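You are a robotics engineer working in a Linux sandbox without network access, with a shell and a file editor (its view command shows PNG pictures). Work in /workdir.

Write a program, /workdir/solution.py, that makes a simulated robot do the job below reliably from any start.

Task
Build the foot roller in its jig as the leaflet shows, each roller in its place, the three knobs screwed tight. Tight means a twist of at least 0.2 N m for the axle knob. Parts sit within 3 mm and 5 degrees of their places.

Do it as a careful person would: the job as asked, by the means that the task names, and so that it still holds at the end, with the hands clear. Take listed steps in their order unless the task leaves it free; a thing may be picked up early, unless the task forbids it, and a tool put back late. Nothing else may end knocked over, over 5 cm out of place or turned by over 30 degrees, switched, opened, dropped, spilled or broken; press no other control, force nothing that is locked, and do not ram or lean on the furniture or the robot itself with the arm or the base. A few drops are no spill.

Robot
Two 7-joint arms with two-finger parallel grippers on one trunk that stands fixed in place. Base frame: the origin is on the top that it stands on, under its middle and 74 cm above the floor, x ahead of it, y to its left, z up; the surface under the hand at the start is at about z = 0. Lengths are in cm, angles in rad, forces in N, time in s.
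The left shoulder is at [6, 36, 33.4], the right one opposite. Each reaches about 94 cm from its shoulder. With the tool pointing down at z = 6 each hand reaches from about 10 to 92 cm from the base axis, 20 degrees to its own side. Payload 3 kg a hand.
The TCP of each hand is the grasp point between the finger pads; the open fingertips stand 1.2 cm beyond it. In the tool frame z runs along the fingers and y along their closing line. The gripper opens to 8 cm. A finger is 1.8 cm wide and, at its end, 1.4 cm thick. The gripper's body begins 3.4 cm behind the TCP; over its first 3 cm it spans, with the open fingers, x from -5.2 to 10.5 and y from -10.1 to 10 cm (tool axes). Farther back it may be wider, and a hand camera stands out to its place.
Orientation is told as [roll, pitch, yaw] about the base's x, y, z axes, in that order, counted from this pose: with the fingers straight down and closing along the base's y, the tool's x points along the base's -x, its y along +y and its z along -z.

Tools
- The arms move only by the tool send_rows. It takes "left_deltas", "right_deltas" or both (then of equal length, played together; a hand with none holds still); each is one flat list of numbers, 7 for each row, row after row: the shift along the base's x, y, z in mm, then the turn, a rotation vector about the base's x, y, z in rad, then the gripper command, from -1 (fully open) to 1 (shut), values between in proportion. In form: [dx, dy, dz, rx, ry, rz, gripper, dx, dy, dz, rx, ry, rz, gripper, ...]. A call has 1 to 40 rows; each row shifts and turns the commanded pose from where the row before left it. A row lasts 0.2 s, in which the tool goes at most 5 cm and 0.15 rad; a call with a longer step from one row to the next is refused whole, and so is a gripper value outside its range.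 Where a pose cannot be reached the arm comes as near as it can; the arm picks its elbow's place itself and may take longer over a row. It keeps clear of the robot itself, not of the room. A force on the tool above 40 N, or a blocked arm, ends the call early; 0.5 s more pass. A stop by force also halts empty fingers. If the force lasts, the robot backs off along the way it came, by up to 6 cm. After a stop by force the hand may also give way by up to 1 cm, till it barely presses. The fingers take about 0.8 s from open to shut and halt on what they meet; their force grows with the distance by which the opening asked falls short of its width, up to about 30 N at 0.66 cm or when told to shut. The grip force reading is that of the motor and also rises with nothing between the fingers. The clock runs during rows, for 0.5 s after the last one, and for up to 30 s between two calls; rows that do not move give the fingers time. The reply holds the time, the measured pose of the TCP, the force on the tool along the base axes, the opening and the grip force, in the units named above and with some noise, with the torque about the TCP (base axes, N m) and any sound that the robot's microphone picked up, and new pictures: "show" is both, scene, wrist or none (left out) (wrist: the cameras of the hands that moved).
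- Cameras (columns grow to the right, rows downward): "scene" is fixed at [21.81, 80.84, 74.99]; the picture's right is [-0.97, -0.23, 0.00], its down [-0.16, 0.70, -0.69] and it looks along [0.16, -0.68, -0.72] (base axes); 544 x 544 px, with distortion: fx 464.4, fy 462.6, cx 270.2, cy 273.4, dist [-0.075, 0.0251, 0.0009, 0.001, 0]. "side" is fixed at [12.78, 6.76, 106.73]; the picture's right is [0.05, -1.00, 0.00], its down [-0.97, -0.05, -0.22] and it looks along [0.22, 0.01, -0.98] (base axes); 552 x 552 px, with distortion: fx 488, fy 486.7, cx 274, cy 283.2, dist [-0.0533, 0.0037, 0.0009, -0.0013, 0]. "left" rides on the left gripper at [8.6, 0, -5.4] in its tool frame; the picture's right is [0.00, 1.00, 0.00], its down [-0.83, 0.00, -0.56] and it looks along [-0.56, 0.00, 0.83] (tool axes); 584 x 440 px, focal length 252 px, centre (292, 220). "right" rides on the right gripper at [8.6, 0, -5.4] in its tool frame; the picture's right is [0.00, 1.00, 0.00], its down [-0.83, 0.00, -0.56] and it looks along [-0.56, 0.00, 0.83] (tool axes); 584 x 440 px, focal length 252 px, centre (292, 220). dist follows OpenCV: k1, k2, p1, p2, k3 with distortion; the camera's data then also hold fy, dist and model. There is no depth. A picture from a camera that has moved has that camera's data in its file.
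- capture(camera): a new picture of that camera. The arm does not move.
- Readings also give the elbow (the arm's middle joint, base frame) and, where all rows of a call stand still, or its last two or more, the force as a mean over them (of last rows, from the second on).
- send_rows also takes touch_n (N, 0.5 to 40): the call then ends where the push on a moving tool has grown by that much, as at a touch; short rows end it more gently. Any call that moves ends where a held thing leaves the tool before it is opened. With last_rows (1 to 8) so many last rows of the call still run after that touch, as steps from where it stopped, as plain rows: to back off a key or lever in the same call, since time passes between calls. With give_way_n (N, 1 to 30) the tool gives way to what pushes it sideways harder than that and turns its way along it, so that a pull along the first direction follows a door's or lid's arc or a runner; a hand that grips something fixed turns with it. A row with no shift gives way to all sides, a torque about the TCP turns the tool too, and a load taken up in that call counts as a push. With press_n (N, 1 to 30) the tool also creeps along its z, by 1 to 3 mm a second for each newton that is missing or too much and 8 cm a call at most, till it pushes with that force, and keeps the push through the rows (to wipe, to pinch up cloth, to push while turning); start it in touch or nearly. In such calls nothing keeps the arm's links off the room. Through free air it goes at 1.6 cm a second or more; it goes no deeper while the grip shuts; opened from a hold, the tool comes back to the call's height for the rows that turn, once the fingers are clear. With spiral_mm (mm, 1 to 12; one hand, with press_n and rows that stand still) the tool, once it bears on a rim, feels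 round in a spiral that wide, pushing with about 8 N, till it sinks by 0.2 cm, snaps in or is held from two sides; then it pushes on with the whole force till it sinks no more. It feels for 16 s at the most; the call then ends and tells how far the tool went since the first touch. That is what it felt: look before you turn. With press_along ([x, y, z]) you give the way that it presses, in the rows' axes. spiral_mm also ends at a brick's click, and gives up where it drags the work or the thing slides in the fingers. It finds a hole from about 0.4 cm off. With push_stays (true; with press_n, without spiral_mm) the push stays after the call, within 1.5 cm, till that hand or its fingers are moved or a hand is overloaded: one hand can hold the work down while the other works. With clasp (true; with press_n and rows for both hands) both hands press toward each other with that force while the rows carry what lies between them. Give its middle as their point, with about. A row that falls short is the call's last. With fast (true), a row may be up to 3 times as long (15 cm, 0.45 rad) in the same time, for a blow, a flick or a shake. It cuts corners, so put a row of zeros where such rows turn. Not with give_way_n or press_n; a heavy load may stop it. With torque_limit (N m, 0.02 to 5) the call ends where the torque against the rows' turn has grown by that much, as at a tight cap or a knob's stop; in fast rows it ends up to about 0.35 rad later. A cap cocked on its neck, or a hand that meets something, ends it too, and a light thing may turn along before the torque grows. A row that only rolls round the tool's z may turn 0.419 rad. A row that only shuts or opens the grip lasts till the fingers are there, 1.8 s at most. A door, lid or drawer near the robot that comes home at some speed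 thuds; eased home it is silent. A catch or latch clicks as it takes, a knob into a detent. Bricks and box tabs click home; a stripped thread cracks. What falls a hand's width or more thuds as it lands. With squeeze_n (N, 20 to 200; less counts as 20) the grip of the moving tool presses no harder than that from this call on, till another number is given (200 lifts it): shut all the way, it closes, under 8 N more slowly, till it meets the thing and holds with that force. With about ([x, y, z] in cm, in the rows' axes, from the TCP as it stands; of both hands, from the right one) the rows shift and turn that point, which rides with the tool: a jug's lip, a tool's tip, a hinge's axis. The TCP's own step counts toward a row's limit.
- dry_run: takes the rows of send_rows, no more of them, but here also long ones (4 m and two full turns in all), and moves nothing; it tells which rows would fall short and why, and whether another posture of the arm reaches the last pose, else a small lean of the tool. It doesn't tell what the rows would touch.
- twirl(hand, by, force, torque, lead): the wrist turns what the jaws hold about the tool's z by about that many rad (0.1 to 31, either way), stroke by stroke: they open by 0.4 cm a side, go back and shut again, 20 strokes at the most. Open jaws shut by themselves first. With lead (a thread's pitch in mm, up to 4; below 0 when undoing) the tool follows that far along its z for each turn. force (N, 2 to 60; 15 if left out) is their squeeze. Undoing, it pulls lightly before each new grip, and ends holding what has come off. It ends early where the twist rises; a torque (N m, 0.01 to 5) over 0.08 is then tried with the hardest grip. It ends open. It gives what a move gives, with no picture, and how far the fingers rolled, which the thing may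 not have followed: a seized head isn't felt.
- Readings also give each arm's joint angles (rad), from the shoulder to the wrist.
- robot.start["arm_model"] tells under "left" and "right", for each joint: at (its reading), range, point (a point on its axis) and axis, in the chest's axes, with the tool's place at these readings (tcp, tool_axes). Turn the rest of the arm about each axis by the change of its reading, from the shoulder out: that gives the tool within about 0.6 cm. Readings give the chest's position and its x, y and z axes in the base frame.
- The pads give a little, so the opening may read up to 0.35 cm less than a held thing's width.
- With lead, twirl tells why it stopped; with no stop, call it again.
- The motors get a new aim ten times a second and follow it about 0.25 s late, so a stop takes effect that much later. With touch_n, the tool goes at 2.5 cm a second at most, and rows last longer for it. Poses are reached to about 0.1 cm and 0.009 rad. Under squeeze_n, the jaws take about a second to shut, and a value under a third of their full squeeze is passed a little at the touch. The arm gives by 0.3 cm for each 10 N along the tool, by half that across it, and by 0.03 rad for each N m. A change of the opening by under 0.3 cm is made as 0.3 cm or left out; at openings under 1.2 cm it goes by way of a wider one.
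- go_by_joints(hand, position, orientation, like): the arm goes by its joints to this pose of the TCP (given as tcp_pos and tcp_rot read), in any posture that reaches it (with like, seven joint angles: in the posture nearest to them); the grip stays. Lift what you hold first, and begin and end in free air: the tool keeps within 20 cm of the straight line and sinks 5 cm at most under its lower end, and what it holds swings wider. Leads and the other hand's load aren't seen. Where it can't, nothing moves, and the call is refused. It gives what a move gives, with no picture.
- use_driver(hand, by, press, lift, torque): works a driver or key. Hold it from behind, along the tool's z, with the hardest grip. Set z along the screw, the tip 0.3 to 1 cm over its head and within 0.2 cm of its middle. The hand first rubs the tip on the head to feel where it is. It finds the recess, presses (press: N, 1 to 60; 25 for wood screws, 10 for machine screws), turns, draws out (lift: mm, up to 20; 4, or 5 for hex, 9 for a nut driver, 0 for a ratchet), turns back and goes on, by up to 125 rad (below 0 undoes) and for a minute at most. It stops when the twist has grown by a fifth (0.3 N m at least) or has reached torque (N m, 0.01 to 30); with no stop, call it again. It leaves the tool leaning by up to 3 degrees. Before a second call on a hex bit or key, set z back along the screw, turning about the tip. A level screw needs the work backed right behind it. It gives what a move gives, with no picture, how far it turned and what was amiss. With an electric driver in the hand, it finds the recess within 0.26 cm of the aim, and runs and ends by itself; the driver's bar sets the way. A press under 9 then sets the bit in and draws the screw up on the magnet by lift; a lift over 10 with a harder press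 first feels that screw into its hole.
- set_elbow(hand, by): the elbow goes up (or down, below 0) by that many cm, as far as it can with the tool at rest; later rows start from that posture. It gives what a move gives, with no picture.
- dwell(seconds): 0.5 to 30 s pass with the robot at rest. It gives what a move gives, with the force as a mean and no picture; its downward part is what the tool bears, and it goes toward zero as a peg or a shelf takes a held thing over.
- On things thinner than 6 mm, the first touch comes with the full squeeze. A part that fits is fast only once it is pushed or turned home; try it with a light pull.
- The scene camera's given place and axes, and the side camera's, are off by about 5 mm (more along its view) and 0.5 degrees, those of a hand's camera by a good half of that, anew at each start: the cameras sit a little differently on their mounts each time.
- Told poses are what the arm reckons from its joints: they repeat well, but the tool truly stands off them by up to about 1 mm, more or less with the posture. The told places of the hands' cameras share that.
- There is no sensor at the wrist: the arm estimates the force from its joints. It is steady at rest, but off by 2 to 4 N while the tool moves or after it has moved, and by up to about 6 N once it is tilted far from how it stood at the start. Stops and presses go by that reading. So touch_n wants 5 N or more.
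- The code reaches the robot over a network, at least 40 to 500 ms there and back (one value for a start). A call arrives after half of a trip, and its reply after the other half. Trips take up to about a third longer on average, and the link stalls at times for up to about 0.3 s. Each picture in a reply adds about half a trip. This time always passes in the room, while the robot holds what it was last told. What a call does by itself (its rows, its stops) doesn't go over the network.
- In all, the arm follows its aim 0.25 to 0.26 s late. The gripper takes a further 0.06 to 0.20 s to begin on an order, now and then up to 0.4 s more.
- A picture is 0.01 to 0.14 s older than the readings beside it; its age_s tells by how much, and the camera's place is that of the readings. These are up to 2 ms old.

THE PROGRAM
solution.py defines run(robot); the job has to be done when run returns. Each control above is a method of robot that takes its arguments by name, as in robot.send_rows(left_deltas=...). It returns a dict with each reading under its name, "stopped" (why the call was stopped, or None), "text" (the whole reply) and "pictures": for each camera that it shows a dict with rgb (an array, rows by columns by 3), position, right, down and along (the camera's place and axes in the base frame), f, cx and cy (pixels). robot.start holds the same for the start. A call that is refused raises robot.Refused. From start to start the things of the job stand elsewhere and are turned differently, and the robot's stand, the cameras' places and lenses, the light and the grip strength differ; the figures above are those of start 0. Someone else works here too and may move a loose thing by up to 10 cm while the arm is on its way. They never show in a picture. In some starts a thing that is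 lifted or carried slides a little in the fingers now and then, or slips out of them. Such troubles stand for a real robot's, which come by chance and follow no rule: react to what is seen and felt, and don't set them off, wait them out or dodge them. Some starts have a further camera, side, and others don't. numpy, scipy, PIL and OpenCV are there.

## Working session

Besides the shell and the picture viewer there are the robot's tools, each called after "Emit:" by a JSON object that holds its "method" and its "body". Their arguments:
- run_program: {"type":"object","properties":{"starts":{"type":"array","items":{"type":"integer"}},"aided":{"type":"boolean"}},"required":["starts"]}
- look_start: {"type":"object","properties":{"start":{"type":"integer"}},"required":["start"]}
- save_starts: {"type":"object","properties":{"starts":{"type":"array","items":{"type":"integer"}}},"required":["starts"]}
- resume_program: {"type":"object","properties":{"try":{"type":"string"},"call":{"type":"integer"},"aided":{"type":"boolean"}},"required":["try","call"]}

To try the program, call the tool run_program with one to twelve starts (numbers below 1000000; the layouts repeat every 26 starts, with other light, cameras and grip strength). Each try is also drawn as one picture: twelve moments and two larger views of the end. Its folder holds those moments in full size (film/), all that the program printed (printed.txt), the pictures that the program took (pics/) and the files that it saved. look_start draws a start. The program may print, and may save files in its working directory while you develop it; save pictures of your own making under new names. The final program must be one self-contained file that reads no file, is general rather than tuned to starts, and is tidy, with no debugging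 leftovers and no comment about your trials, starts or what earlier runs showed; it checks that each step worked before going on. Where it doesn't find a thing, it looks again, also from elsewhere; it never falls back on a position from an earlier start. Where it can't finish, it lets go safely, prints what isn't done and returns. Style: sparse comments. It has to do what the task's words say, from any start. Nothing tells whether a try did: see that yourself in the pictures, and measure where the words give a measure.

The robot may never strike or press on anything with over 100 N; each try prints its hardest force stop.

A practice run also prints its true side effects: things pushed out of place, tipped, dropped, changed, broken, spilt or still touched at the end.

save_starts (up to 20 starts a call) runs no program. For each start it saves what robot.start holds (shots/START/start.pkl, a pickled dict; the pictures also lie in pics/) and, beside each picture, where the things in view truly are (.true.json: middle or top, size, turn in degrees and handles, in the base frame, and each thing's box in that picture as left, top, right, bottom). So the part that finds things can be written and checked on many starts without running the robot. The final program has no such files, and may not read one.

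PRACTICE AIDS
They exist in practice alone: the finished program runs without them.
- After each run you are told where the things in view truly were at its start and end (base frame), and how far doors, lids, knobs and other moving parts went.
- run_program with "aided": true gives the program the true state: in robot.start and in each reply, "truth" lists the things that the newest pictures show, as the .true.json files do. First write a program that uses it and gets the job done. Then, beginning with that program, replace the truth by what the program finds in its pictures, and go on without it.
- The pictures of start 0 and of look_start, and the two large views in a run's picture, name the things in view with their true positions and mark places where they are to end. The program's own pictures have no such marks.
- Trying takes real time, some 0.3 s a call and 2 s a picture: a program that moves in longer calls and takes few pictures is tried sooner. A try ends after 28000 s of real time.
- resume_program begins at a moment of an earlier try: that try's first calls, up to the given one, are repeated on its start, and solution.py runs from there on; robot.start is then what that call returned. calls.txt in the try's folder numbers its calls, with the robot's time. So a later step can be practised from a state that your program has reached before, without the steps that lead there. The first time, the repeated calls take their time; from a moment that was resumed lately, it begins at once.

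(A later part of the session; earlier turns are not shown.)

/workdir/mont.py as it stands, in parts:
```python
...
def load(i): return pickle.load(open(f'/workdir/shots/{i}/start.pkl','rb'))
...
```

Emit:
{"method": "run_program", "body": {"starts": [0,1,3,4,6,9,16,18,19,21], "aided": true}}

```text
start 0: the program ran to its end; ended at 1075 s after 405 calls; force stops 0; side effects: none; picture: runs/013_start0/film.png
truly, at the start (base frame, cm): axle board middle [33.8, 34.6, 7.5], turned -173.0 degrees; side board middle [34.3, 48.4, 0.8], turned 15.0 degrees; fluted roller middle [24.9, -8.1, 1.8], turned 139.0 degrees; studded roller middle [36.6, -26.4, 1.8], turned 96.0 degrees; fluted roller middle [19.8, -28.3, 1.8], turned 54.0 degrees; studded roller middle [37.7, -4.0, 1.8], turned 166.0 degrees; ridged roller middle [46.9, 1.3, 1.8], turned -2.0 degrees; studded roller middle [24.3, 6.3, 1.8], turned 34.0 degrees; fluted roller middle [11.4, 15.0, 1.8], turned 180.0 degrees; studded roller middle [48.5, 8.2, 1.8], turned 161.0 degrees; fluted roller middle [11.5, -14.3, 1.8], turned 163.0 degrees; axle knob middle [15.6, 0.1, 0.9], turned -144.0 degrees; axle knob middle [21.0, 16.7, 0.9], turned -109.0 degrees; axle knob middle [35.9, 2.2, 0.9], turned 163.0 degrees; foot roller leaflet middle [65.6, 17.6, 13.3], turned -93.0 degrees
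truly, at the end (base frame, cm): axle board middle [37.5, 16.0, 8.3], turned -90.0 degrees; side board middle [37.4, 16.0, 14.1], turned -90.0 degrees; fluted roller middle [37.5, 10.2, 4.2], turned 29.0 degrees; studded roller middle [37.5, 21.8, 7.8], turned -175.0 degrees; fluted roller middle [37.5, 10.2, 11.4], turned 108.0 degrees; studded roller middle [37.4, 16.0, 4.2], turned -176.0 degrees; ridged roller middle [37.4, 15.9, 7.8], turned 0.0 degrees; studded roller middle [37.5, 10.1, 7.8], turned 54.0 degrees; fluted roller middle [37.4, 21.7, 11.4], turned -179.0 degrees; studded roller middle [37.4, 15.9, 11.4], turned 107.0 degrees; fluted roller middle [37.4, 21.7, 4.2], turned 163.0 degrees; axle knob middle [37.4, 10.2, 15.8], turned 157.0 degrees; axle knob middle [37.5, 16.0, 15.8], turned -115.0 degrees; axle knob middle [37.5, 21.8, 15.8], turned 106.0 degrees; foot roller leaflet middle [65.6, 17.6, 13.3], turned -93.0 degrees

start 1: the program ran to its end; ended at 1122 s after 539 calls; force stops 0; side effects: none; picture: runs/013_start1/film.png
truly, at the start (base frame, cm): axle board middle [17.9, 15.1, 7.5], turned -59.0 degrees; side board middle [49.8, 25.0, 0.8], turned 105.0 degrees; fluted roller middle [46.3, -13.5, 1.8], turned -7.0 degrees; studded roller middle [23.8, -36.7, 1.8], turned 169.0 degrees; fluted roller middle [29.2, -48.9, 1.8], turned -49.0 degrees; studded roller middle [56.3, -41.2, 1.8], turned -49.0 degrees; ridged roller middle [25.6, -10.1, 1.8], turned -12.0 degrees; studded roller middle [31.9, -22.9, 1.8], turned 45.0 degrees; fluted roller middle [13.5, -20.3, 1.8], turned 72.0 degrees; studded roller middle [47.1, 2.8, 1.8], turned 177.0 degrees; fluted roller middle [48.6, -47.1, 1.8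], turned -143.0 degrees; axle knob middle [13.4, -4.0, 0.9], turned -179.0 degrees; axle knob middle [21.3, -1.1, 0.9], turned 137.0 degrees; axle knob middle [39.0, 11.3, 0.9], turned -114.0 degrees; foot roller leaflet middle [64.9, -9.1, 13.3], turned -95.0 degrees
truly, at the end (base frame, cm): axle board middle [37.5, -4.0, 8.3], turned -90.0 degrees; side board middle [37.5, -4.1, 14.1], turned 89.0 degrees; fluted roller middle [37.5, -9.8, 4.2], turned -116.0 degrees; studded roller middle [37.4, -4.0, 11.4], turned -65.0 degrees; fluted roller middle [37.5, 1.8, 11.4], turned 3.0 degrees; studded roller middle [37.5, -9.8, 7.8], turned -51.0 degrees; ridged roller middle [37.4, -4.0, 7.8], turned -57.0 degrees; studded roller middle [37.4, -4.0, 4.2], turned 45.0 degrees; fluted roller middle [37.5, 1.7, 4.2], turned 89.0 degrees; studded roller middle [37.5, 1.8, 7.8], turned -112.0 degrees; fluted roller middle [37.5, -9.8, 11.4], turned -147.0 degrees; axle knob middle [39.3, 0.1, 16.2], turned 151.0 degrees; axle knob middle [37.5, -9.8, 15.8], turned -12.0 degrees; axle knob middle [37.5, -4.0, 15.8], turned 54.0 degrees

start 3: the program ran to its end; ended at 464 s after 245 calls; force stops 0; side effects: none; picture: runs/013_start3/film.png
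truly, at the start (base frame, cm): axle board middle [16.2, 6.3, 7.5], turned 166.0 degrees; side board middle [38.0, 5.8, 0.8], turned 150.0 degrees; fluted roller middle [19.7, -46.0, 1.8], turned 53.0 degrees; studded roller middle [22.6, -18.2, 1.8], turned -3.0 degrees; fluted roller middle [11.8, -51.8, 1.8], turned -24.0 degrees; studded roller middle [41.4, -41.5, 1.8], turned 104.0 degrees; ridged roller middle [52.3, -50.1, 1.8], turned 62.0 degrees; studded roller middle [32.3, -44.5, 1.8], turned -94.0 degrees; fluted roller middle [22.6, -32.5, 1.8], turned -115.0 degrees; studded roller middle [40.9, -30.4, 1.8], turned 63.0 degrees; fluted roller middle [39.2, -51.0, 1.8], turned 163.0 degrees; axle knob middle [26.7, -24.4, 0.9], turned 145.0 degrees; axle knob middle [48.3, -18.3, 0.9], turned -100.0 degrees; axle knob middle [25.7, -10.6, 0.9], turned 3.0 degrees; foot roller leaflet middle [64.9, -22.1, 13.3], turned -86.0 degrees
truly, at the end (base frame, cm): axle board middle [16.2, 6.3, 7.5], turned 166.0 degrees; side board middle [38.0, 5.8, 0.8], turned 150.0 degrees; fluted roller middle [19.7, -46.0, 1.8], turned 53.0 degrees; studded roller middle [22.6, -18.2, 1.8], turned -3.0 degrees; fluted roller middle [11.8, -51.8, 1.8], turned -24.0 degrees; studded roller middle [41.4, -41.5, 1.8], turned 104.0 degrees; ridged roller middle [52.3, -50.1, 1.8], turned 62.0 degrees; studded roller middle [32.3, -44.5, 1.8], turned -94.0 degrees; fluted roller middle [22.6, -32.5, 1.8], turned -115.0 degrees; studded roller middle [40.9, -30.4, 1.8], turned 63.0 degrees; fluted roller middle [39.2, -51.0, 1.8], turned 163.0 degrees; axle knob middle [26.7, -24.4, 0.9], turned 145.0 degrees; axle knob middle [48.3, -18.3, 0.9], turned -100.0 degrees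; axle knob middle [25.7, -10.6, 0.9], turned 3.0 degrees

start 4: the program ran to its end; ended at 1017 s after 386 calls; force stops 0; side effects: none; picture: runs/013_start4/film.png
truly, at the start (base frame, cm): axle board middle [25.5, 55.3, 7.5], turned -79.0 degrees; side board middle [38.8, 41.5, 0.8], turned 68.0 degrees; fluted roller middle [49.1, 10.5, 1.8], turned -22.0 degrees; studded roller middle [10.0, 11.1, 1.8], turned -101.0 degrees; fluted roller middle [55.3, -16.5, 1.8], turned 40.0 degrees; studded roller middle [44.3, -1.1, 1.8], turned -86.0 degrees; ridged roller middle [14.3, -4.9, 1.8], turned 137.0 degrees; studded roller middle [26.0, -13.0, 1.8], turned 76.0 degrees; fluted roller middle [38.0, -2.1, 1.8], turned -1.0 degrees; studded roller middle [39.6, -11.8, 1.8], turned -36.0 degrees; fluted roller middle [7.0, -17.8, 1.8], turned -97.0 degrees; axle knob middle [49.1, 26.4, 0.9], turned 91.0 degrees; axle knob middle [31.4, 1.0, 0.9], turned 97.0 degrees; axle knob middle [27.1, 10.0, 0.9], turned 149.0 degrees; foot roller leaflet middle [66.1, 15.0, 13.3], turned -89.0 degrees
truly, at the end (base frame, cm): axle board middle [37.6, 16.0, 8.3], turned -90.0 degrees; side board middle [37.6, 16.0, 14.1], turned 90.0 degrees; fluted roller middle [37.6, 10.2, 4.2], turned -59.0 degrees; studded roller middle [37.6, 15.9, 11.4], turned -118.0 degrees; fluted roller middle [37.6, 10.2, 11.4], turned 130.0 degrees; studded roller middle [37.6, 10.1, 7.8], turned -50.0 degrees; ridged roller middle [37.5, 16.0, 7.8], turned -114.0 degrees; studded roller middle [37.5, 16.0, 4.2], turned 75.0 degrees; fluted roller middle [37.5, 21.8, 4.2], turned 53.0 degrees; studded roller middle [37.5, 21.8, 7.8], turned 19.0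 degrees; fluted roller middle [37.5, 21.7, 11.4], turned -61.0 degrees; axle knob middle [37.6, 16.0, 15.8], turned 120.0 degrees; axle knob middle [37.6, 21.8, 15.8], turned -36.0 degrees; axle knob middle [37.6, 10.2, 15.8], turned -119.0 degrees; foot roller leaflet middle [66.1, 15.0, 13.3], turned -89.0 degrees

start 6: the program ran to its end; ended at 361 s after 258 calls; force stops 0; side effects: roller is still touched; picture: runs/013_start6/film.png
truly, at the start (base frame, cm): axle board middle [10.3, 23.7, 7.5], turned 15.0 degrees; side board middle [32.8, 34.5, 0.8], turned -113.0 degrees; fluted roller middle [48.0, -43.1, 1.8], turned -136.0 degrees; studded roller middle [43.4, -30.5, 1.8], turned 33.0 degrees; fluted roller middle [41.6, -15.4, 1.8], turned -130.0 degrees; studded roller middle [30.4, 17.7, 1.8], turned -39.0 degrees; ridged roller middle [53.3, -18.6, 1.8], turned 142.0 degrees; studded roller middle [24.0, -33.6, 1.8], turned 43.0 degrees; fluted roller middle [34.6, -34.7, 1.8], turned -54.0 degrees; studded roller middle [29.5, -14.4, 1.8], turned 114.0 degrees; fluted roller middle [45.3, -5.5, 1.8], turned -154.0 degrees; axle knob middle [43.4, 19.4, 0.9], turned -19.0 degrees; axle knob middle [22.5, -16.1, 0.9], turned 81.0 degrees; axle knob middle [33.8, -20.7, 0.9], turned 106.0 degrees; foot roller leaflet middle [61.4, 10.2, 13.3], turned -93.0 degrees
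truly, at the end (base frame, cm): axle board middle [37.5, 1.1, 8.3], turned 90.0 degrees; side board middle [32.8, 34.5, 0.8], turned -113.0 degrees; fluted roller middle [37.5, -4.7, 11.4], turned -10.0 degrees; studded roller middle [37.5, 6.9, 7.8], turned 87.0 degrees; fluted roller middle [37.6, -4.7, 4.2], turned -123.0 degrees; studded roller middle [37.5, -4.8, 7.8], turned -39.0 degrees; ridged roller middle [37.6, 1.1, 7.8], turned -178.0 degrees; studded roller middle [24.0, -33.6, 10.3], turned 43.0 degrees; fluted roller middle [28.9, -41.1, 1.8], turned -54.0 degrees; studded roller middle [37.5, 1.1, 4.2], turned 133.0 degrees; fluted roller middle [37.6, 6.9, 4.2], turned -161.0 degrees; axle knob middle [43.4, 19.4, 0.9], turned -19.0 degrees; axle knob middle [22.5, -16.1, 0.9], turned 81.0 degrees; axle knob middle [33.8, -20.7, 0.9], turned 106.0 degrees

start 9: the program ran to its end; ended at 981 s after 464 calls; force stops 0; side effects: roller upper is still touched; picture: runs/013_start9/film.png
truly, at the start (base frame, cm): axle board middle [18.0, 6.2, 7.5], turned 5.0 degrees; side board middle [44.8, -0.2, 0.8], turned 134.0 degrees; fluted roller middle [38.7, -60.2, 1.8], turned -98.0 degrees; studded roller middle [24.9, -18.9, 1.8], turned -129.0 degrees; fluted roller middle [25.3, -64.6, 1.8], turned -96.0 degrees; studded roller middle [53.3, -58.5, 1.8], turned 70.0 degrees; ridged roller middle [25.1, -42.5, 1.8], turned 131.0 degrees; studded roller middle [48.1, -48.0, 1.8], turned 149.0 degrees; fluted roller middle [2.5, -49.7, 1.8], turned 74.0 degrees; studded roller middle [49.8, -25.7, 1.8], turned -56.0 degrees; fluted roller middle [39.0, -42.3, 1.8], turned -120.0 degrees; axle knob middle [18.5,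 -46.3, 0.9], turned -157.0 degrees; axle knob middle [26.2, -50.6, 0.9], turned -163.0 degrees; axle knob middle [36.6, -51.5, 0.9], turned -173.0 degrees; foot roller leaflet middle [65.5, -30.9, 13.3], turned -87.0 degrees
truly, at the end (base frame, cm): axle board middle [37.6, -24.1, 8.3], turned -90.0 degrees; side board middle [37.6, -24.0, 14.1], turned 90.0 degrees; fluted roller middle [37.5, -18.3, 4.2], turned 102.0 degrees; studded roller middle [37.6, -18.3, 7.8], turned -161.0 degrees; fluted roller middle [37.5, -29.9, 11.4], turned 30.0 degrees; studded roller middle [37.5, -24.1, 11.4], turned 90.0 degrees; ridged roller middle [37.6, -24.1, 7.8], turned 28.0 degrees; studded roller middle [37.6, -24.1, 4.2], turned 166.0 degrees; fluted roller middle [37.5, -18.3, 11.4], turned 90.0 degrees; studded roller middle [37.6, -29.9, 7.8], turned -19.0 degrees; fluted roller middle [37.5, -29.9, 4.2], turned -102.0 degrees; axle knob middle [54.1, -24.3, 0.9], turned 110.0 degrees; axle knob middle [37.6, -24.1, 15.8], turned 87.0 degrees; axle knob middle [37.6, -29.9, 15.8], turned -114.0 degrees; foot roller leaflet middle [65.5, -30.9, 13.3], turned -87.0 degrees

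start 16: the program ran to its end; ended at 1001 s after 324 calls; force stops 0; side effects: none; picture: runs/013_start16/film.png
truly, at the start (base frame, cm): axle board middle [26.8, 41.8, 7.5], turned -107.0 degrees; side board middle [21.3, 21.6, 0.8], turned 2.0 degrees; fluted roller middle [39.4, -33.2, 1.8], turned 52.0 degrees; studded roller middle [22.8, -14.2, 1.8], turned -152.0 degrees; fluted roller middle [28.5, 7.2, 1.8], turned -162.0 degrees; studded roller middle [21.4, 13.2, 1.8], turned 160.0 degrees; ridged roller middle [14.6, -22.1, 1.8], turned 43.0 degrees; studded roller middle [53.8, -21.2, 1.8], turned -135.0 degrees; fluted roller middle [33.7, -9.4, 1.8], turned -177.0 degrees; studded roller middle [24.1, -26.0, 1.8], turned -51.0 degrees; fluted roller middle [16.8, 5.6, 1.8], turned -2.0 degrees; axle knob middle [42.1, 21.1, 0.9], turned -118.0 degrees; axle knob middle [42.3, 32.8, 0.9], turned -149.0 degrees; axle knob middle [29.3, -19.4, 0.9], turned 24.0 degrees; foot roller leaflet middle [57.9, 9.2, 13.3], turned -91.0 degrees
truly, at the end (base frame, cm): axle board middle [37.5, 6.0, 8.3], turned -90.0 degrees; side board middle [37.5, 6.0, 14.1], turned -90.0 degrees; fluted roller middle [37.5, 11.7, 4.2], turned 124.0 degrees; studded roller middle [37.5, 11.8, 7.8], turned -96.0 degrees; fluted roller middle [37.5, 11.8, 11.4], turned -72.0 degrees; studded roller middle [37.5, 5.9, 4.2], turned 124.0 degrees; ridged roller middle [37.5, 6.0, 7.8], turned 77.0 degrees; studded roller middle [37.5, 0.2, 7.8], turned -80.0 degrees; fluted roller middle [37.5, 0.2, 4.2], turned -137.0 degrees; studded roller middle [37.5, 6.0, 11.4], turned 2.0 degrees; fluted roller middle [37.5, 0.2, 11.4], turned 50.0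 degrees; axle knob middle [37.5, 11.8, 15.8], turned -107.0 degrees; axle knob middle [37.5, 0.2, 15.8], turned 57.0 degrees; axle knob middle [37.5, 6.0, 15.8], turned 144.0 degrees; foot roller leaflet middle [59.5, 12.2, 13.3], turned -97.0 degrees

start 18: the program ran to its end; ended at 785 s after 452 calls; force stops 0; side effects: none; picture: runs/013_start18/film.png
truly, at the start (base frame, cm): axle board middle [27.4, 34.4, 7.5], turned -94.0 degrees; side board middle [47.4, 14.3, 0.8], turned -81.0 degrees; fluted roller middle [25.4, -0.2, 1.8], turned 0.0 degrees; studded roller middle [32.6, -20.3, 1.8], turned -102.0 degrees; fluted roller middle [30.9, -34.4, 1.8], turned 176.0 degrees; studded roller middle [46.5, -25.4, 1.8], turned -129.0 degrees; ridged roller middle [16.1, -23.4, 1.8], turned -70.0 degrees; studded roller middle [48.3, -5.3, 1.8], turned 145.0 degrees; fluted roller middle [17.4, 3.0, 1.8], turned -177.0 degrees; studded roller middle [41.3, -18.5, 1.8], turned -89.0 degrees; fluted roller middle [24.3, -14.4, 1.8], turned -80.0 degrees; axle knob middle [23.0, 17.3, 0.9], turned 11.0 degrees; axle knob middle [16.0, -15.4, 0.9], turned 44.0 degrees; axle knob middle [40.0, 27.0, 0.9], turned 135.0 degrees; foot roller leaflet middle [65.2, 9.1, 13.3], turned -93.0 degrees
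truly, at the end (base frame, cm): axle board middle [37.5, 10.9, 8.3], turned -90.0 degrees; side board middle [47.4, 14.3, 0.8], turned -81.0 degrees; fluted roller middle [37.5, 5.1, 4.2], turned -17.0 degrees; studded roller middle [37.5, 11.0, 11.4], turned -65.0 degrees; fluted roller middle [37.4, 5.2, 11.4], turned -148.0 degrees; studded roller middle [37.5, 5.1, 7.8], turned -110.0 degrees; ridged roller middle [37.5, 10.9, 7.8], turned -34.0 degrees; studded roller middle [37.5, 10.9, 4.2], turned 163.0 degrees; fluted roller middle [37.4, 16.7, 11.4], turned 43.0 degrees; studded roller middle [37.5, 16.8, 7.8], turned -22.0 degrees; fluted roller middle [37.5, 16.7, 4.2], turned -170.0 degrees; axle knob middle [23.0, 17.3, 0.9], turned 11.0 degrees; axle knob middle [16.0, -15.4, 0.9], turned 44.0 degrees; axle knob middle [40.0, 27.0, 0.9], turned 135.0 degrees

start 19: the program ran to its end; ended at 1063 s after 354 calls; force stops 0; side effects: none; picture: runs/013_start19/film.png
truly, at the start (base frame, cm): axle board middle [20.3, 7.0, 7.5], turned 27.0 degrees; side board middle [40.3, 9.6, 0.8], turned 62.0 degrees; fluted roller middle [34.7, -6.4, 1.8], turned -169.0 degrees; studded roller middle [12.1, -17.4, 1.8], turned -29.0 degrees; fluted roller middle [54.8, -67.7, 1.8], turned -108.0 degrees; studded roller middle [25.8, -49.8, 1.8], turned 165.0 degrees; ridged roller middle [46.8, -42.1, 1.8], turned 135.0 degrees; studded roller middle [27.0, -59.5, 1.8], turned 157.0 degrees; fluted roller middle [12.1, -50.0, 1.8], turned -124.0 degrees; studded roller middle [19.7, -61.3, 1.8], turned -17.0 degrees; fluted roller middle [35.9, -44.9, 1.8], turned -104.0 degrees; axle knob middle [25.0, -29.4, 0.9], turned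 -13.0 degrees; axle knob middle [48.2, -17.8, 0.9], turned -43.0 degrees; axle knob middle [25.2, -6.2, 0.9], turned 145.0 degrees; foot roller leaflet middle [63.6, -20.2, 13.3], turned -87.0 degrees
truly, at the end (base frame, cm): axle board middle [37.5, -23.9, 8.3], turned -90.0 degrees; side board middle [37.6, -23.9, 14.1], turned 90.0 degrees; fluted roller middle [37.5, -29.7, 4.2], turned 155.0 degrees; studded roller middle [37.5, -29.7, 7.8], turned -135.0 degrees; fluted roller middle [37.6, -18.2, 4.2], turned 126.0 degrees; studded roller middle [37.5, -18.1, 7.8], turned -123.0 degrees; ridged roller middle [37.5, -23.9, 7.8], turned 118.0 degrees; studded roller middle [37.5, -24.0, 4.2], turned -132.0 degrees; fluted roller middle [37.6, -18.2, 11.4], turned -54.0 degrees; studded roller middle [37.5, -23.9, 11.4], turned 73.0 degrees; fluted roller middle [37.5, -29.7, 11.4], turned -50.0 degrees; axle knob middle [37.5, -23.9, 15.8], turned -89.0 degrees; axle knob middle [37.5, -18.1, 15.8], turned -126.0 degrees; axle knob middle [37.5, -29.7, 15.8], turned -101.0 degrees; foot roller leaflet middle [63.3, -21.8, 13.3], turned -87.0 degrees

start 21: the program ran to its end; ended at 367 s after 276 calls; force stops 1, the hardest at 40 N; side effects: none; picture: runs/013_start21/film.png
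truly, at the start (base frame, cm): axle board middle [17.0, 14.6, 7.5], turned 4.0 degrees; side board middle [42.4, 20.7, 0.8], turned -87.0 degrees; fluted roller middle [46.9, -36.4, 1.8], turned 43.0 degrees; studded roller middle [7.6, -10.3, 1.8], turned -162.0 degrees; fluted roller middle [21.3, -18.8, 1.8], turned -18.0 degrees; studded roller middle [29.9, -22.0, 1.8], turned -93.0 degrees; ridged roller middle [14.3, -19.1, 1.8], turned 172.0 degrees; studded roller middle [20.9, -29.7, 1.8], turned -141.0 degrees; fluted roller middle [33.8, -31.5, 1.8], turned 41.0 degrees; studded roller middle [22.8, 5.5, 1.8], turned -153.0 degrees; fluted roller middle [24.1, -52.4, 1.8], turned 55.0 degrees; axle knob middle [26.3, -4.7, 0.9], turned -45.0 degrees; axle knob middle [45.5, -22.1, 0.9], turned -77.0 degrees; axle knob middle [24.0, -37.4, 0.9], turned -8.0 degrees; foot roller leaflet middle [62.0, -9.0, 13.3], turned -90.0 degrees
truly, at the end (base frame, cm): axle board middle [32.5, -3.9, 8.3], turned 90.0 degrees; side board middle [42.4, 20.7, 0.8], turned -87.0 degrees; fluted roller middle [32.5, 1.8, 4.2], turned 79.0 degrees; studded roller middle [7.6, -10.3, 1.8], turned -162.0 degrees; fluted roller middle [32.4, -9.8, 4.2], turned -105.0 degrees; studded roller middle [32.5, -3.9, 4.2], turned -111.0 degrees; ridged roller middle [32.5, -3.9, 7.8], turned -152.0 degrees; studded roller middle [32.4, -9.7, 7.8], turned -68.0 degrees; fluted roller middle [32.5, -9.7, 11.4], turned 40.0 degrees; studded roller middle [32.5, 1.8, 7.8], turned -135.0 degrees; fluted roller middle [24.1, -52.4, 1.8], turned 55.0 degrees; axle knob middle [52.0, -47.9, 0.9], turned -165.0 degrees; axle knob middle [45.5, -22.1, 0.9], turned -77.0 degrees;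 axle knob middle [24.0, -37.4, 0.9], turned -8.0 degrees
```

```bash
cd /workdir && cat > lg.sh <<'E'
f=/workdir/runs/$1_start$2/out.txt
echo "== $2"; sed -e 's/stopped in row [0-9]* ([a-z]* hand): the force on the tool changed.*/touch/' -e 's/[a-z]* joints allow a turn about the tool.s z of: \[[^]]*\]//' -e 's/ cpu[0-9]*//' -e 's/ F\[[^]]*\]//' -e 's/send_rows //' $f | cut -c1-${3:-200}
E
sh lg.sh 013 0 330 | tail -38; sh lg.sh 013 3 | head -14; for s in 6 21; do sh lg.sh 013 $s | grep -v inhand | tail -32 | head -16; done
```

```text
  #294 pic57 inhand fluted roller err(tool) [0.2  0.05 0.02] tilt 0 yaw 180.0 vs 90.2
#299 t451 pic57 fit side board,0,13.4
#299 t451 pic57 take left side board@[34.29 48.46  0.  ] cost2.5 tilt0.00 yaw0.3
  #313 pic60 inhand side board err(tool) [-0.11  0.   -0.04] tilt 0 yaw -90.0 vs -89.7
hold side board [ 0.01 -0.05 -0.09  0.    0.   -0.  ] 0.8
  #316 pic61 inhand side board err(tool) [-0.05  0.02  0.06] tilt 0 yaw -90.0 vs -89.8
hold side board [-0.03  0.02 -0.   -0.   -0.    0.  ] 0.8
  #319 {'touch_n': 6} [37.41 16.07 14.78] gap 5.18 touch
#321 t484 pic61 fit knob,-1,15.0
#321 t484 pic61 take left knob@[15.56  0.13  0.  ] cost0.1 tilt0.00 yaw-3.1
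  #333 pic64 inhand axle knob err(tool) [-0.09 -0.05  0.03] tilt 0 yaw -54.0 vs -89.6
  #336 {'touch_n': 6} [37.45 10.29 17.19] gap 2.62 touch
#336 t504 pic64 tighten left knob@[37.46 10.3  15.  ]
  #337 twirl {'by': 14} [37.42 10.23 17.09] gap 4.1 fingers rolled: 13.998 strokes: 6
  #339 twirl {'by': 14} [37.47 10.19 16.78] gap 4.16 fingers rolled: 13.998 strokes: 6
  #341 twirl {'by': 14} [37.45 10.23 16.43] gap 4.22 fingers rolled: 11.938 strokes: 7 stopped: the twist at the wrist rose to the torque asked for
#342 t676 pic64 fit knob,0,15.0
#342 t676 pic64 take right knob@[20.97 16.71  0.  ] cost0.1 tilt0.00 yaw1.6
  #355 pic67 inhand axle knob err(tool) [ 0.08 -0.06  0.03] tilt 0 yaw -109.0 vs 89.9
  #358 {'touch_n': 6} [37.5  16.02 17.04] gap 2.5 touch
#358 t701 pic67 tighten right knob@[37.5  16.06 15.  ]
  #359 twirl {'by': 14} [37.53 15.98 16.84] gap 3.9 fingers rolled: 13.998 strokes: 6
  #361 twirl {'by': 14} [37.54 16.   16.59] gap 4.06 fingers rolled: 13.998 strokes: 6
  #363 twirl {'by': 14} [37.54 15.94 16.54] gap 4.16 fingers rolled: 9.826 strokes: 6 stopped: the twist at the wrist rose to the torque asked for
#364 t864 pic67 fit knob,1,15.0
#364 t864 pic67 take right knob@[35.88  2.25  0.  ] cost6.8 tilt0.30 yaw1.6
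#374 t879 pic69 set_aside right
  #378 {'touch_n': 6} [42.04 -4.12  1.66] gap 2.53 touch
#380 t889 pic69 take right knob@[42.04 -3.99 -0.  ] cost0.1 tilt0.00 yaw2.5
  take -> False
#383 t892 pic70 take right knob@[42.02 -4.04  0.  ] cost0.0 tilt0.00 yaw2.5
  #396 pic73 inhand axle knob err(tool) [-0.01 -0.   -0.02] tilt 0 yaw 107.0 vs 90.4
  #399 {'touch_n': 6} [37.51 21.81 17.09] gap 2.5 touch
#399 t913 pic73 tighten right knob@[37.49 21.79 15.  ]
  #400 twirl {'by': 14} [37.47 21.76 16.86] gap 3.9 fingers rolled: 13.998 strokes: 6
  #402 twirl {'by': 14} [37.44 21.75 16.59] gap 4.03 fingers rolled: 13.998 strokes: 6
  #404 twirl {'by': 14} [37.51 21.77 16.45] gap 4.13 fingers rolled: 10.524 strokes: 6 stopped: the twist at the wrist rose to the torque asked for
END 405 1074.8 20.962681281
== 3
#0 t0 pic0 survey
  missing set() 16
#11 t21 pic4 calibrate left
  mount [0. 0. 0.] [0. 0. 0.] None
#28 t52 pic11 calibrate right
  mount [0. 0. 0.] [0. 0. 0.] None
#52 t95 pic21 make_room
#52 t95 pic21 fit axle board,0,0.8
Trying again: no axle board part is in reach.
#84 t156 pic35 recover no axle board part is in reach
#84 t156 pic35 fit axle board,0,0.8
Trying again: no axle board part is in reach.
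#112 t207 pic49 recover no axle board part is in reach
  #178 {'press_n': 10, 'spiral_mm': 4} [37.71  0.73 12.49] gap 4.39  the right tool went since the first touch: [0.21, -0.22, 0.04] stopped in row 2 (right hand): it sank and bears again, or is held f
#180 t264 pic36 fit studded,1,6.0
#180 t264 pic36 take right studded@[ 43.22 -30.59   0.  ] cost0.1 tilt0.00 yaw0.6
#197 t286 pic39 fit fluted,-1,9.6
#197 t286 pic39 take left fluted@[ 34.73 -34.64   0.  ] cost0.1 tilt0.00 yaw0.3
  take -> False
#207 t301 pic42 take right fluted@[ 47.91 -43.06   0.  ] cost0.1 tilt0.00 yaw-0.6
  #223 {'touch_n': 6} [37.53 -4.78 15.93] gap 4.32 touch
  #224 {'touch_n': 9} [37.53 -4.78 15.9 ] gap 4.32 touch
  #225 {'press_n': 10, 'spiral_mm': 4} [37.57 -4.76 12.46] gap 4.32  the right tool went since the first touch: [0.04, 0.0, -3.45] stopped in row 2 (right hand): it sank and bears again, or is held fr
#227 t331 pic45 fit studded,0,9.6
#227 t331 pic45 take left studded@[ 24.09 -33.41   0.  ] cost0.1 tilt0.00 yaw-0.6
  #230 REFUSED go_by_joints it found no way there; nothing moved [ 24.09 -33.41  20.7 ] left
  #232 REFUSED go_by_joints it found no way there; nothing moved [ 24.09 -33.41  20.7 ] left
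  #234 REFUSED go_by_joints it found no way there; nothing moved [ 24.09 -33.41  20.7 ] left
  #236 REFUSED go_by_joints it found no way there; nothing moved [ 24.09 -33.41  20.7 ] left
#231 t336 pic46 recover the fingers met something on their way to the studded part
#232 t337 pic46 fit studded,0,9.6
#232 t337 pic46 take left studded@[  7.56 -10.26   0.  ] cost1.5 tilt0.00 yaw1.9
  #234 REFUSED go_by_joints it found no way there; nothing moved [  7.56 -10.26  20.7 ] left
slid 0.008186896905394129 [ 2.32 -0.09 -0.79  2.5  -0.1   0.7  -2.79] [ 1.54 -0.06  0.    2.5  -0.    0.7  -2.86]
Trying again: the fingers met something on their way to the studded part.
#240 t342 pic48 recover the fingers met something on their way to the studded part
#241 t343 pic48 fit studded,0,9.6
#241 t343 pic48 take left studded@[  7.55 -10.22   0.  ] cost1.5 tilt0.00 yaw1.9
  #243 REFUSED go_by_joints it found no way there; nothing moved [  7.55 -10.22  20.7 ] left
slid 0.012227608571336288 [ 2.32 -0.08 -0.79  2.49 -0.08  0.71 -2.8 ] [ 1.54 -0.06  0.    2.5  -0.    0.7  -2.86]
Trying again: the fingers met something on their way to the studded part.
#249 t348 pic50 recover the fingers met something on their way to the studded part
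#250 t350 pic50 fit studded,0,9.6
#250 t350 pic50 take left studded@[  7.54 -10.24   0.  ] cost1.5 tilt0.00 yaw1.9
  #252 REFUSED go_by_joints it found no way there; nothing moved [  7.54 -10.24  20.7 ] left
```

```bash
cd /workdir; sh lg.sh 013 6 260 | sed -n '/^#22[7]/,/^#25/p' | head -24; sh lg.sh 013 21 260 | grep -v inhand | sed -n '/ studded,0,9.6/,$p' | head -12; grep -h "slid" runs/013_*/out.txt | head; sh lg.sh 013 18 | grep -v inhand | sed -n '6,9p;/side board,0/,+8p' | head -16
```

```text
#227 t331 pic45 fit studded,0,9.6
#227 t331 pic45 take left studded@[ 24.09 -33.41   0.  ] cost0.1 tilt0.00 yaw-0.6
  #230 REFUSED go_by_joints it found no way there; nothing moved [ 24.09 -33.41  20.7 ] left
  #232 REFUSED go_by_joints it found no way there; nothing moved [ 24.09 -33.41  20.7 ] left
  #234 REFUSED go_by_joints it found no way there; nothing moved [ 24.09 -33.41  20.7 ] left
  #236 REFUSED go_by_joints it found no way there; nothing moved [ 24.09 -33.41  20.7 ] left
slid 1.0029593115103603 [ 0.58  1.01  1.12  1.4  -0.92  1.29  1.12] [1.32 0.65 0.   1.45 0.   1.04 0.69]
  #238 REFUSED go_by_joints it found no way there; nothing moved [ 24.09 -33.41  20.7 ] left
slid 0.010474093018476726 [ 0.58  1.01  1.11  1.4  -0.92  1.29  1.12] [1.32 0.65 0.   1.45 0.   1.04 0.69]
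Trying again: the left hand can't back out.
#248 t353 pic47 recover the left hand can't back out
Trying again: the left hand can't back out.
#250 t355 pic47 recover the left hand can't back out
#217 t323 pic44 fit studded,0,9.6
#217 t323 pic44 take left studded@[  7.6  -10.25   0.  ] cost1.7 tilt0.00 yaw1.9
  #219 REFUSED go_by_joints it found no way there; nothing moved [  7.6  -10.25  20.7 ] left
  #221 REFUSED go_by_joints it found no way there; nothing moved [  7.6  -10.25  20.7 ] left
  #223 REFUSED go_by_joints it found no way there; nothing moved [  7.6  -10.25  20.7 ] left
slid 1.3740425411138855 [ 1.18 -0.05  0.32  2.48  0.02  0.71 -2.72] [ 1.54 -0.06  0.    2.5  -0.    0.7  -2.86]
  #225 REFUSED go_by_joints it found no way there; nothing moved [  7.6  -10.25  20.7 ] left
slid 0.37516056213875215 [ 2.33 -0.08 -0.79  2.5  -0.09  0.7  -2.8 ] [ 1.54 -0.06  0.    2.5  -0.    0.7  -2.86]
Trying again: the fingers met something on their way to the studded part.
#231 t336 pic46 recover the fingers met something on their way to the studded part
#232 t337 pic46 fit studded,0,9.6
#232 t337 pic46 take left studded@[  7.56 -10.26   0.  ] cost1.5 tilt0.00 yaw1.9
slid 1.0514198532156698 [ 0.83  0.54  0.61  1.76 -0.36  0.96 -0.93] [ 1.36  0.46  0.    1.76 -0.    0.92 -1.15]
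slid 0.05256415974569112 [ 0.76  0.57  0.7   1.75 -0.43  0.98 -0.89] [ 1.36  0.46  0.    1.76 -0.    0.92 -1.15]
slid 1.8732493168150572 [ 1.15  0.46  0.12  1.73 -0.07  0.95 -1.14] [ 1.36  0.46  0.    1.76 -0.    0.92 -1.15]
slid 0.871497697879345 [ 0.77  0.57  0.69  1.75 -0.43  0.97 -0.89] [ 1.36  0.46  0.    1.76 -0.    0.92 -1.15]
slid 1.8841493874147384 [ 1.15  0.47  0.11  1.73 -0.06  0.95 -1.15] [ 1.36  0.46  0.    1.76 -0.    0.92 -1.15]
slid 0.8859207294778921 [ 0.77  0.57  0.69  1.75 -0.43  0.98 -0.89] [ 1.36  0.46  0.    1.76 -0.    0.92 -1.15]
slid 1.73452808247165 [ 1.23  0.46  0.06  1.75 -0.03  0.93 -1.36] [ 1.36  0.46  0.    1.76 -0.    0.92 -1.15]
slid 0.731294621704351 [ 0.66  0.62  0.82  1.74 -0.54  1.01 -0.83] [ 1.36  0.46  0.    1.76 -0.    0.92 -1.15]
slid 0.720572021805383 [ 0.6   0.81  0.95  1.72 -0.72  1.14 -0.74] [ 0.94  0.6   0.51  1.75 -0.35  1.   -0.94]
slid 0.717916618794529 [ 0.54  0.73  1.    1.72 -0.69  1.08 -0.75] [ 1.36  0.46  0.    1.76 -0.    0.92 -1.15]
#24 t48 pic10 calibrate right
  mount [-1.67 -0.48  3.6 ] [0.17 0.1  0.11] (array([37.52, 11.  ,  0.  ]), np.float64(89.91))
#35 t69 pic14 make_room
#35 t69 pic14 fit axle board,0,0.8
#266 t440 pic54 fit side board,0,13.4
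Trying again: no side board part is in reach.
#298 t496 pic68 recover no side board part is in reach
#298 t496 pic68 fit side board,0,13.4
Trying again: no side board part is in reach.
#328 t552 pic82 recover no side board part is in reach
#328 t552 pic82 fit side board,0,13.4
Trying again: no side board part is in reach.
#359 t610 pic96 recover no side board part is in reach
#359 t610 pic96 fit side board,0,13.4
Trying again: no side board part is in reach.
#389 t666 pic110 recover no side board part is in reach
```

```bash
cd /workdir && for s in 1 9; do sh lg.sh 013 $s 230 | grep -v "inhand.*roller\| fit [fsr][lti]" | sed -n '/knob,1/,$p' | head -22; done; grep -h "Trying\|left the tool" runs/013_*/out.txt | cut -c1-120 | sort | uniq -c | sort -rn | head -30
```

```text
#352 t815 pic65 fit knob,1,15.0
Trying again: no knob part is in reach.
#384 t870 pic79 recover no knob part is in reach
#384 t870 pic79 fit knob,1,15.0
Trying again: no knob part is in reach.
#415 t924 pic93 recover no knob part is in reach
#415 t924 pic93 fit knob,1,15.0
Trying again: no knob part is in reach.
#449 t981 pic107 recover no knob part is in reach
#449 t981 pic107 fit knob,1,15.0
Trying again: no knob part is in reach.
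#477 t1025 pic121 recover no knob part is in reach
#477 t1025 pic121 fit knob,1,15.0
Trying again: no knob part is in reach.
#509 t1074 pic135 recover no knob part is in reach
#509 t1074 pic135 fit knob,1,15.0
Trying again: no knob part is in reach.
Not done, as no knob part is in reach: knob
END 539 1121.9 92.623635534
#360 t815 pic70 fit knob,1,15.0
#360 t815 pic70 take right knob@[ 18.36 -46.53   0.  ] cost7.5 tilt0.65 yaw-1.6
#370 t829 pic72 set_aside right
  #375 {'touch_n': 6} [42.2  -3.97  2.01] gap 2.48 touch
#377 t843 pic72 take left knob@[41.98 -3.97  0.  ] cost0.1 tilt0.00 yaw-2.5
  #391 pic75 inhand axle knob err(tool) [ 0.04 -0.02 -0.05] tilt 0 yaw -13.0 vs -90.2
  #394 {'touch_n': 6} [ 37.54 -18.36  17.27] gap 2.58 touch
#394 t866 pic75 tighten left knob@[ 37.49 -18.34  15.  ]
  #395 twirl {'by': 14} [ 37.57 -18.34  17.  ] gap 0.48 heard: thud fingers rolled: 3.316 strokes: 2 stopped: the grip shut on nothing
  #397 twirl {'by': 14} [ 37.56 -18.31  17.1 ] gap 0.0 fingers rolled: 0.0 strokes: 0 stopped: the jaws are shut, and hold nothing
  #399 twirl {'by': 14} [ 37.46 -18.35  17.13] gap 0.0 fingers rolled: 0.0 strokes: 0 stopped: the jaws are shut, and hold nothing
  #401 twirl {'by': 14} [ 37.45 -18.36  17.13] gap 0.0 fingers rolled: 0.0 strokes: 0 stopped: the jaws are shut, and hold nothing
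  #403 twirl {'by': 14} [ 37.55 -18.32  17.14] gap 0.0 fingers rolled: 0.0 strokes: 0 stopped: the jaws are shut, and hold nothing
Trying again: the knob does not come tight.
#404 t902 pic75 recover the knob does not come tight
#406 t904 pic75 fit knob,1,15.0
#425 t938 pic83 take left knob@[ 54.   -24.16   0.  ] cost9.0 tilt0.45 yaw-2.8
  #432 {'touch_n': 8} [ 52.57 -25.27   4.92] gap 4.79 stopped in row 3 (left hand): the arm was blocked (forearm on something outside); the comm
Trying again: the fingers met something on their way to the knob part.
#432 t948 pic85 recover the fingers met something on their way to the knob part
#433 t950 pic85 fit knob,1,15.0
#433 t950 pic85 take left knob@[ 54.   -24.16   0.  ] cost8.7 tilt0.45 yaw-2.8
      6 Trying again: the left hand can't back out.
      6 Trying again: the fingers met something on their way to the studded part.
      6 Trying again: no side board part is in reach.
      6 Trying again: no knob part is in reach.
      6 Trying again: no axle board part is in reach.
      5 Trying again: the fingers met something on their way to the knob part.
      5 Trying again: the fingers met something on their way to the fluted part.
      2 Trying again: the knob does not come tight.
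      2 Trying again: the fluted part slipped out of the fingers.
      1 Trying again: the axle board part stops 1.8 cm short of its place.
      1 Trying again: the axle board part stops 1.7 cm short of its place.
      1   #222 send_rows {} [13.42  7.75 13.7 ] F[-0.4, 0.7, -1.9] gap 1.71 stopped in row 4 (right hand): the held thing left t
      1   #177 send_rows {} [ 48.53 -46.92  13.35] F[1.5, 3.1, -2.5] gap 0.0 stopped in row 4 (right hand): the held thing left 
```

```bash
cd /workdir && python - <<'E'
import pickle,numpy as np
np.set_printoptions(precision=2,suppress=True,linewidth=200)
for s,lo,hi in((21,215,240),(6,225,250),(9,424,440),(0,200,215)):
    P,st=pickle.load(open(f'/workdir/runs/013_start{s}/log.pkl','rb'))
    for p in P:
        if lo<=p['n']<=hi: print(s,p['n'],p['hand'],p['place'],*p['q'])
for s in (16,19):
    P,st=pickle.load(open(f'/workdir/runs/013_start{s}/log.pkl','rb'));last=None
    for k,p in enumerate(P):
        for t in p['truth'] or []:
            if 'leaflet' in t['name']:
                if last is None or t['centre']!=last[1]: print(s,'pic',k+1,'call',p['n'],p['tag'],p['hand'],p['place'],t['centre'],t['yaw'],'prev',last and last[0])
                last=(p['n'],t['centre'])
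E
grep -n "40\|blocked\|force" runs/013_start21/out.txt | grep -v "as much as was asked" | grep stopped | cut -c1-300 | head; grep -l "short of its place" runs/013_*/out.txt
```

```text
21 227 left [  7.56 -10.29  20.64] [ 2.33 -0.08 -0.79  2.5  -0.09  0.7  -2.8 ] [ 0.21 -0.01 -0.5   1.69 -0.    1.45 -0.29]
21 229 left [  7.59 -10.29  20.65] [ 2.33 -0.08 -0.79  2.5  -0.09  0.7  -2.8 ] [ 0.21 -0.01 -0.5   1.69 -0.    1.45 -0.29]
21 236 left [  7.53 -10.21  20.73] [ 2.32 -0.09 -0.79  2.5  -0.1   0.7  -2.79] [ 0.21 -0.01 -0.5   1.69 -0.    1.45 -0.29]
21 238 left [  7.53 -10.2   20.62] [ 2.32 -0.08 -0.79  2.5  -0.09  0.7  -2.79] [ 0.21 -0.01 -0.5   1.69 -0.    1.45 -0.29]
6 240 left [ 24.13 -33.45  20.7 ] [ 0.58  1.01  1.11  1.4  -0.92  1.29  1.12] [-0.3  -0.38  0.01  2.09  0.    1.43 -1.28]
6 242 left [ 24.1  -33.42   7.43] [ 0.5   1.52  1.4   1.38 -1.49  1.41  1.24] [-0.3  -0.38  0.01  2.09  0.    1.43 -1.28]
9 425 right [ 42.27 -60.83  48.05] [ 0.27  0.01  0.03  1.95 -0.    1.18  0.69] [-0.55 -0.38 -0.04  2.08 -0.02  1.44 -3.23]
9 428 left [ 45.1  -27.11  20.64] [ 1.08  0.71  0.04  1.39 -0.55  1.04 -1.44] [-0.55 -0.38 -0.04  2.08 -0.02  1.44 -3.23]
9 430 left [ 51.85 -24.92   6.13] [ 0.99  0.99  0.    1.28 -0.6   0.84 -1.43] [-0.55 -0.38 -0.04  2.08 -0.02  1.44 -3.23]
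9 436 left [ 45.12 -27.    20.68] [ 1.08  0.7   0.03  1.4  -0.55  1.04 -1.44] [-0.55 -0.38 -0.04  2.08 -0.02  1.44 -3.23]
9 438 left [ 51.86 -24.85   6.06] [ 1.    0.99 -0.01  1.28 -0.59  0.84 -1.43] [-0.55 -0.38 -0.04  2.08 -0.02  1.44 -3.23]
0 208 left [ 19.81 -28.25  20.66] [ 0.77  0.57  0.69  1.75 -0.43  0.98 -0.89] [ 0.01 -0.38 -0.01  2.09  0.    1.43 -0.29]
0 210 left [ 19.78 -28.29   7.52] [ 0.71  0.87  0.73  1.73 -0.76  0.85 -0.71] [ 0.01 -0.38 -0.01  2.09  0.    1.43 -0.29]
16 pic 1 call 4 survey right [17.93 -5.25 48.03] [57.9, 9.2, 13.3] -91.0 prev None
16 pic 11 call 29 view_jig right [37.45  5.99 19.95] [59.5, 12.2, 13.3] -97.0 prev 24
19 pic 2 call 9 survey left [52.16  4.37 37.  ] [63.6, -20.2, 13.3] -87.0 prev None
19 pic 30 call 121 take left [ 12.24 -17.37  20.67] [63.2, -22.0, 13.3] -87.0 prev 110
19 pic 33 call 140 take right [ 46.82 -42.09  20.69] [63.3, -21.8, 13.3] -87.0 prev 130
25:  #93 send_rows {'press_n': 10, 'spiral_mm': 4} [32.4  -9.91 12.45] F[0.6, 0.1, 1.8] gap 4.25 left joints allow a turn about the tool's z of: [3.84, -3.142] the left tool went since the first touch: [-0.16, -0.2, -3.6] stops so far: 1, the hardest at 40 N stopped in row 2 (left hand): the force o
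runs/013_start4/out.txt
```

```bash
cd /workdir && ls runs | tr '\n' ' '; python - <<'E'
import pickle,glob,numpy as np
for f in glob.glob('/workdir/runs/00[6-9]*/log.pkl'):
    try:
        r,out=pickle.load(open(f,'rb'))
        if isinstance(out,list) and len(out[0])==5:
            print(f)
            for o in out[:9]: print(o[0],o[1],o[2],o[4][:420].replace('\n',' | '))
    except Exception as e: pass
st=pickle.load(open('/workdir/shots/21/start.pkl','rb'));print(st['arm_model']['left']['range'],st['arm_model']['left']['point'],st['arm_model']['right']['range'])
E
sed -n '25p' runs/013_start21/out.txt | cut -c150-500; sed -n '23,24p' runs/013_start21/out.txt | cut -c1-100;  sh lg.sh 013 4 | sed -n '7,32p'
```

```text
003_start0 004_start0 005_start0 006_start0 007_start0 008_start0 009_start17 009_start23 009_start8 010_start29 010_start32 010_start34 010_start35 010_start38 010_start39 010_start40 010_start43 010_start44 010_start46 010_start47 010_start49 011_start0 011_start1 012_start0 012_start1 013_start0 013_start1 013_start16 013_start18 013_start19 013_start21 013_start3 013_start4 013_start6 013_start9 /workdir/runs/008_start0/log.pkl
pole [22.  0. 30.] [-6.  0. 30.] left hand would fall short: row 11, 12, 13, 14, 15, 16, 17, 18, 19, 20, 21, 22, 23, 24, 25, 26, 27, 28, 29, 30, 31, 32, 33, 34, 35, 36, 37, 38 (row 11: the arm would meet the robot's body; short by 1.1 cm and 0.0 rad; no clear posture reaches the last pose from here)
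pole2 [22.  0. 30.] [-6.  0. 30.] left hand would fall short: row 22, 23, 24, 25, 26, 27, 28, 29, 30, 31, 32, 33, 34, 35, 36, 37, 38 (row 22: the arm would meet the robot's body; short by 0.5 cm and 0.0 rad; no clear posture reaches the last pose from here)
bracket [26.   0.   2.7] [8.  0.  2.7] left hand would fall short: row 1, 2, 3, 4, 5, 6, 7, 8, 9, 10, 11, 12, 13, 14, 15, 16, 17, 18, 19, 20, 21, 22, 23, 24, 25, 26, 27, 28, 29, 30, 31, 32, 33, 34, 35, 36, 37, 38 (row 1: the arm would meet the robot's body; short by 4.0 cm and 1.222 rad; no clear posture reaches the last pose from here; it does with the tool turned by [-0.192, 0.192, 0.0] rad about the base axes)
bracket [26.   0.   2.7] [8.  0.  2.7] left hand would fall short: row 28, 29, 30, 31, 32, 33, 34, 35, 36, 37, 38 (row 28: the arm would meet the robot's body; short by 0.6 cm and 0.0 rad; no clear posture reaches the last pose from here)
bracket side [  8.  -18.    2.7] [8.  0.  2.7] left hand would fall short: row 2, 3, 4, 5, 6, 7, 8, 9, 10, 11, 12, 13, 14, 15, 16, 17, 18, 19, 20, 21, 22, 23, 24, 25, 26, 27, 28, 29, 30, 31, 32, 33, 34, 35, 36, 37, 38 (row 2: the arm would meet the other arm; short by 33.3 cm and 0.0 rad; no clear posture reaches the last pose from here)
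other base [ 28.  -24.    2.7] [ 12.  -33.    2.7] left hand would fall short: row 1, 2, 3, 4, 5, 6, 7, 8, 9, 10, 11, 12, 13, 14, 15, 16, 17, 18, 19, 20, 21, 22, 23, 24, 25, 26, 27, 28, 29, 30, 31, 32, 33, 34, 35, 36, 37, 38 (row 1: the arm would meet the other arm; short by 5.4 cm and 0.279 rad; no clear posture reaches the last pose from here)
other base [ 28.  -24.    2.7] [ 12.  -33.    2.7] left hand would fall short: row 1, 2, 3, 4, 5, 6, 7, 8, 9, 10, 11, 12, 13, 14, 15, 16, 17, 18, 19, 20, 21, 22, 23, 24, 25, 26, 27, 28, 29, 30, 31, 32, 33, 34, 35, 36, 37, 38 (row 1: the arm would meet the other arm; short by 5.4 cm and 0.576 rad; no clear posture reaches the last pose from here)
other base [  6.  -14.    2.7] [  6.  -32.    2.7] left hand would fall short: row 14, 15, 16, 17, 18, 19, 20, 21, 22, 23, 24, 25, 26, 27, 28, 29, 30, 31, 32, 33, 34, 35, 36, 37, 38 (row 14: the arm would meet the other arm; short by 0.7 cm and 0.0 rad; no clear posture reaches the last pose from here)
other col [  6. -10.  18.] [  6. -32.  18.] left hand would fall short: row 2, 3, 4, 5, 6, 7, 8, 9, 10, 11, 12, 13, 14, 15, 16, 17, 18, 19, 20, 21, 22, 23, 24, 25, 26, 27, 28, 29, 30, 31, 32, 33, 34, 35, 36, 37, 38 (row 2: the arm would meet the robot's body; short by 2.5 cm and 0.0 rad; no clear posture reaches the last pose from here)
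[[-2.86234, 2.86234], [-1.72788, 1.72788], [-2.86234, 2.86234], [0.10472, 3.03687], [-2.86234, 2.86234], [-0.57596, 3.12414], [-3.64774, 2.07694]] [[6.0, 36.0, 0.0], [6.0, 36.0, 0.0], [8.93, 34.78, 31.44], [16.28, 31.12, 30.62], [50.05, 14.25, 19.78], [50.05, 14.25, 19.78], [57.91, 10.3, 9.08]] [[-2.86234, 2.86234], [-1.72788, 1.72788], [-2.86234, 2.86234], [0.10472, 3.03687], [-2.86234, 2.86234], [-0.57596, 3.12414], [-3.64774, 2.07694]]
-3.142] the left tool went since the first touch: [-0.16, -0.2, -3.6] stops so far: 1, the hardest at 40 N stopped in row 2 (left hand): the force on the tool passed its limit at 40 N (the readings are fro
  #91 send_rows {'touch_n': 6} [32.57 -9.67 16.08] F[1.1, -0.4, 3.1] gap 4.28 stopped in row 9 (left
  #92 send_rows {'touch_n': 9} [32.57 -9.68 16.07] F[1.5, -0.5, 2.3] gap 4.28 stopped in row 2 (left
  mount [1.48 2.59 1.75] [0.19 0.31 0.18] (array([37.56, 15.87,  0.  ]), np.float64(90.05))
#40 t68 pic16 make_room
#40 t68 pic16 fit axle board,0,0.8
#40 t68 pic16 take left axle board@[25.8  55.59  0.  ] cost6.4 tilt0.30 yaw-1.4
#51 t84 pic18 set_aside left
  #55 {'touch_n': 6} [44.07 66.08 12.92] gap 0.92 touch
#57 t92 pic18 take left axle board@[44.04 66.08 -0.  ] cost1.1 tilt0.00 yaw-1.0
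  #70 pic21 inhand axle board err(tool) [-0.06  0.01  0.4 ] tilt 1 yaw -86.0 vs 89.9
hold axle board [-0.02  0.    0.48 -0.   -0.01 -0.06] 0.83
  #73 pic22 inhand axle board err(tool) [-0. -0.  0.] tilt 0 yaw -90.0 vs 89.5
hold axle board [ 0.    0.01 -2.02 -0.03  0.   -0.  ] 0.64
  #76 {'touch_n': 6} [37.55 16.02 14.03] gap 0.9 touch
  #77 {'touch_n': 9} [37.47 16.03 14.02] gap 0.9 touch
  #78 {'press_n': 10, 'spiral_mm': 4} [38.2  16.04 14.02] gap 0.9  the left tool went since the first touch: [0.69, 0.02, -0.01]
  #79 {'touch_n': 9} [38.19 16.06 14.02] gap 0.9 touch
Trying again: the axle board part stops 1.8 cm short of its place.
#79 t131 pic22 recover the axle board part stops 1.8 cm short of its place
#80 t132 pic22 set_aside left
  #83 {'touch_n': 6} [44.04 66.08 13.15] gap 0.9 touch
#85 t140 pic22 fit axle board,0,0.8
#85 t140 pic22 take left axle board@[44.11 66.02  0.  ] cost1.0 tilt0.00 yaw-1.6
  #97 pic25 inhand axle board err(tool) [-0.21 -0.02  0.81] tilt 2 yaw -88.0 vs 89.6
hold axle board [-0.14  0.    0.85 -0.   -0.03 -0.04] 0.88
  #100 pic26 inhand axle board err(tool) [ 0.08  0.02 -0.03] tilt 1 yaw -90.0 vs 89.8
hold axle board [ 0.02  0.01 -1.81 -0.02  0.    0.  ] 0.7
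  #103 {'touch_n': 6} [37.63 16.04 14.66] gap 0.56 touch
```

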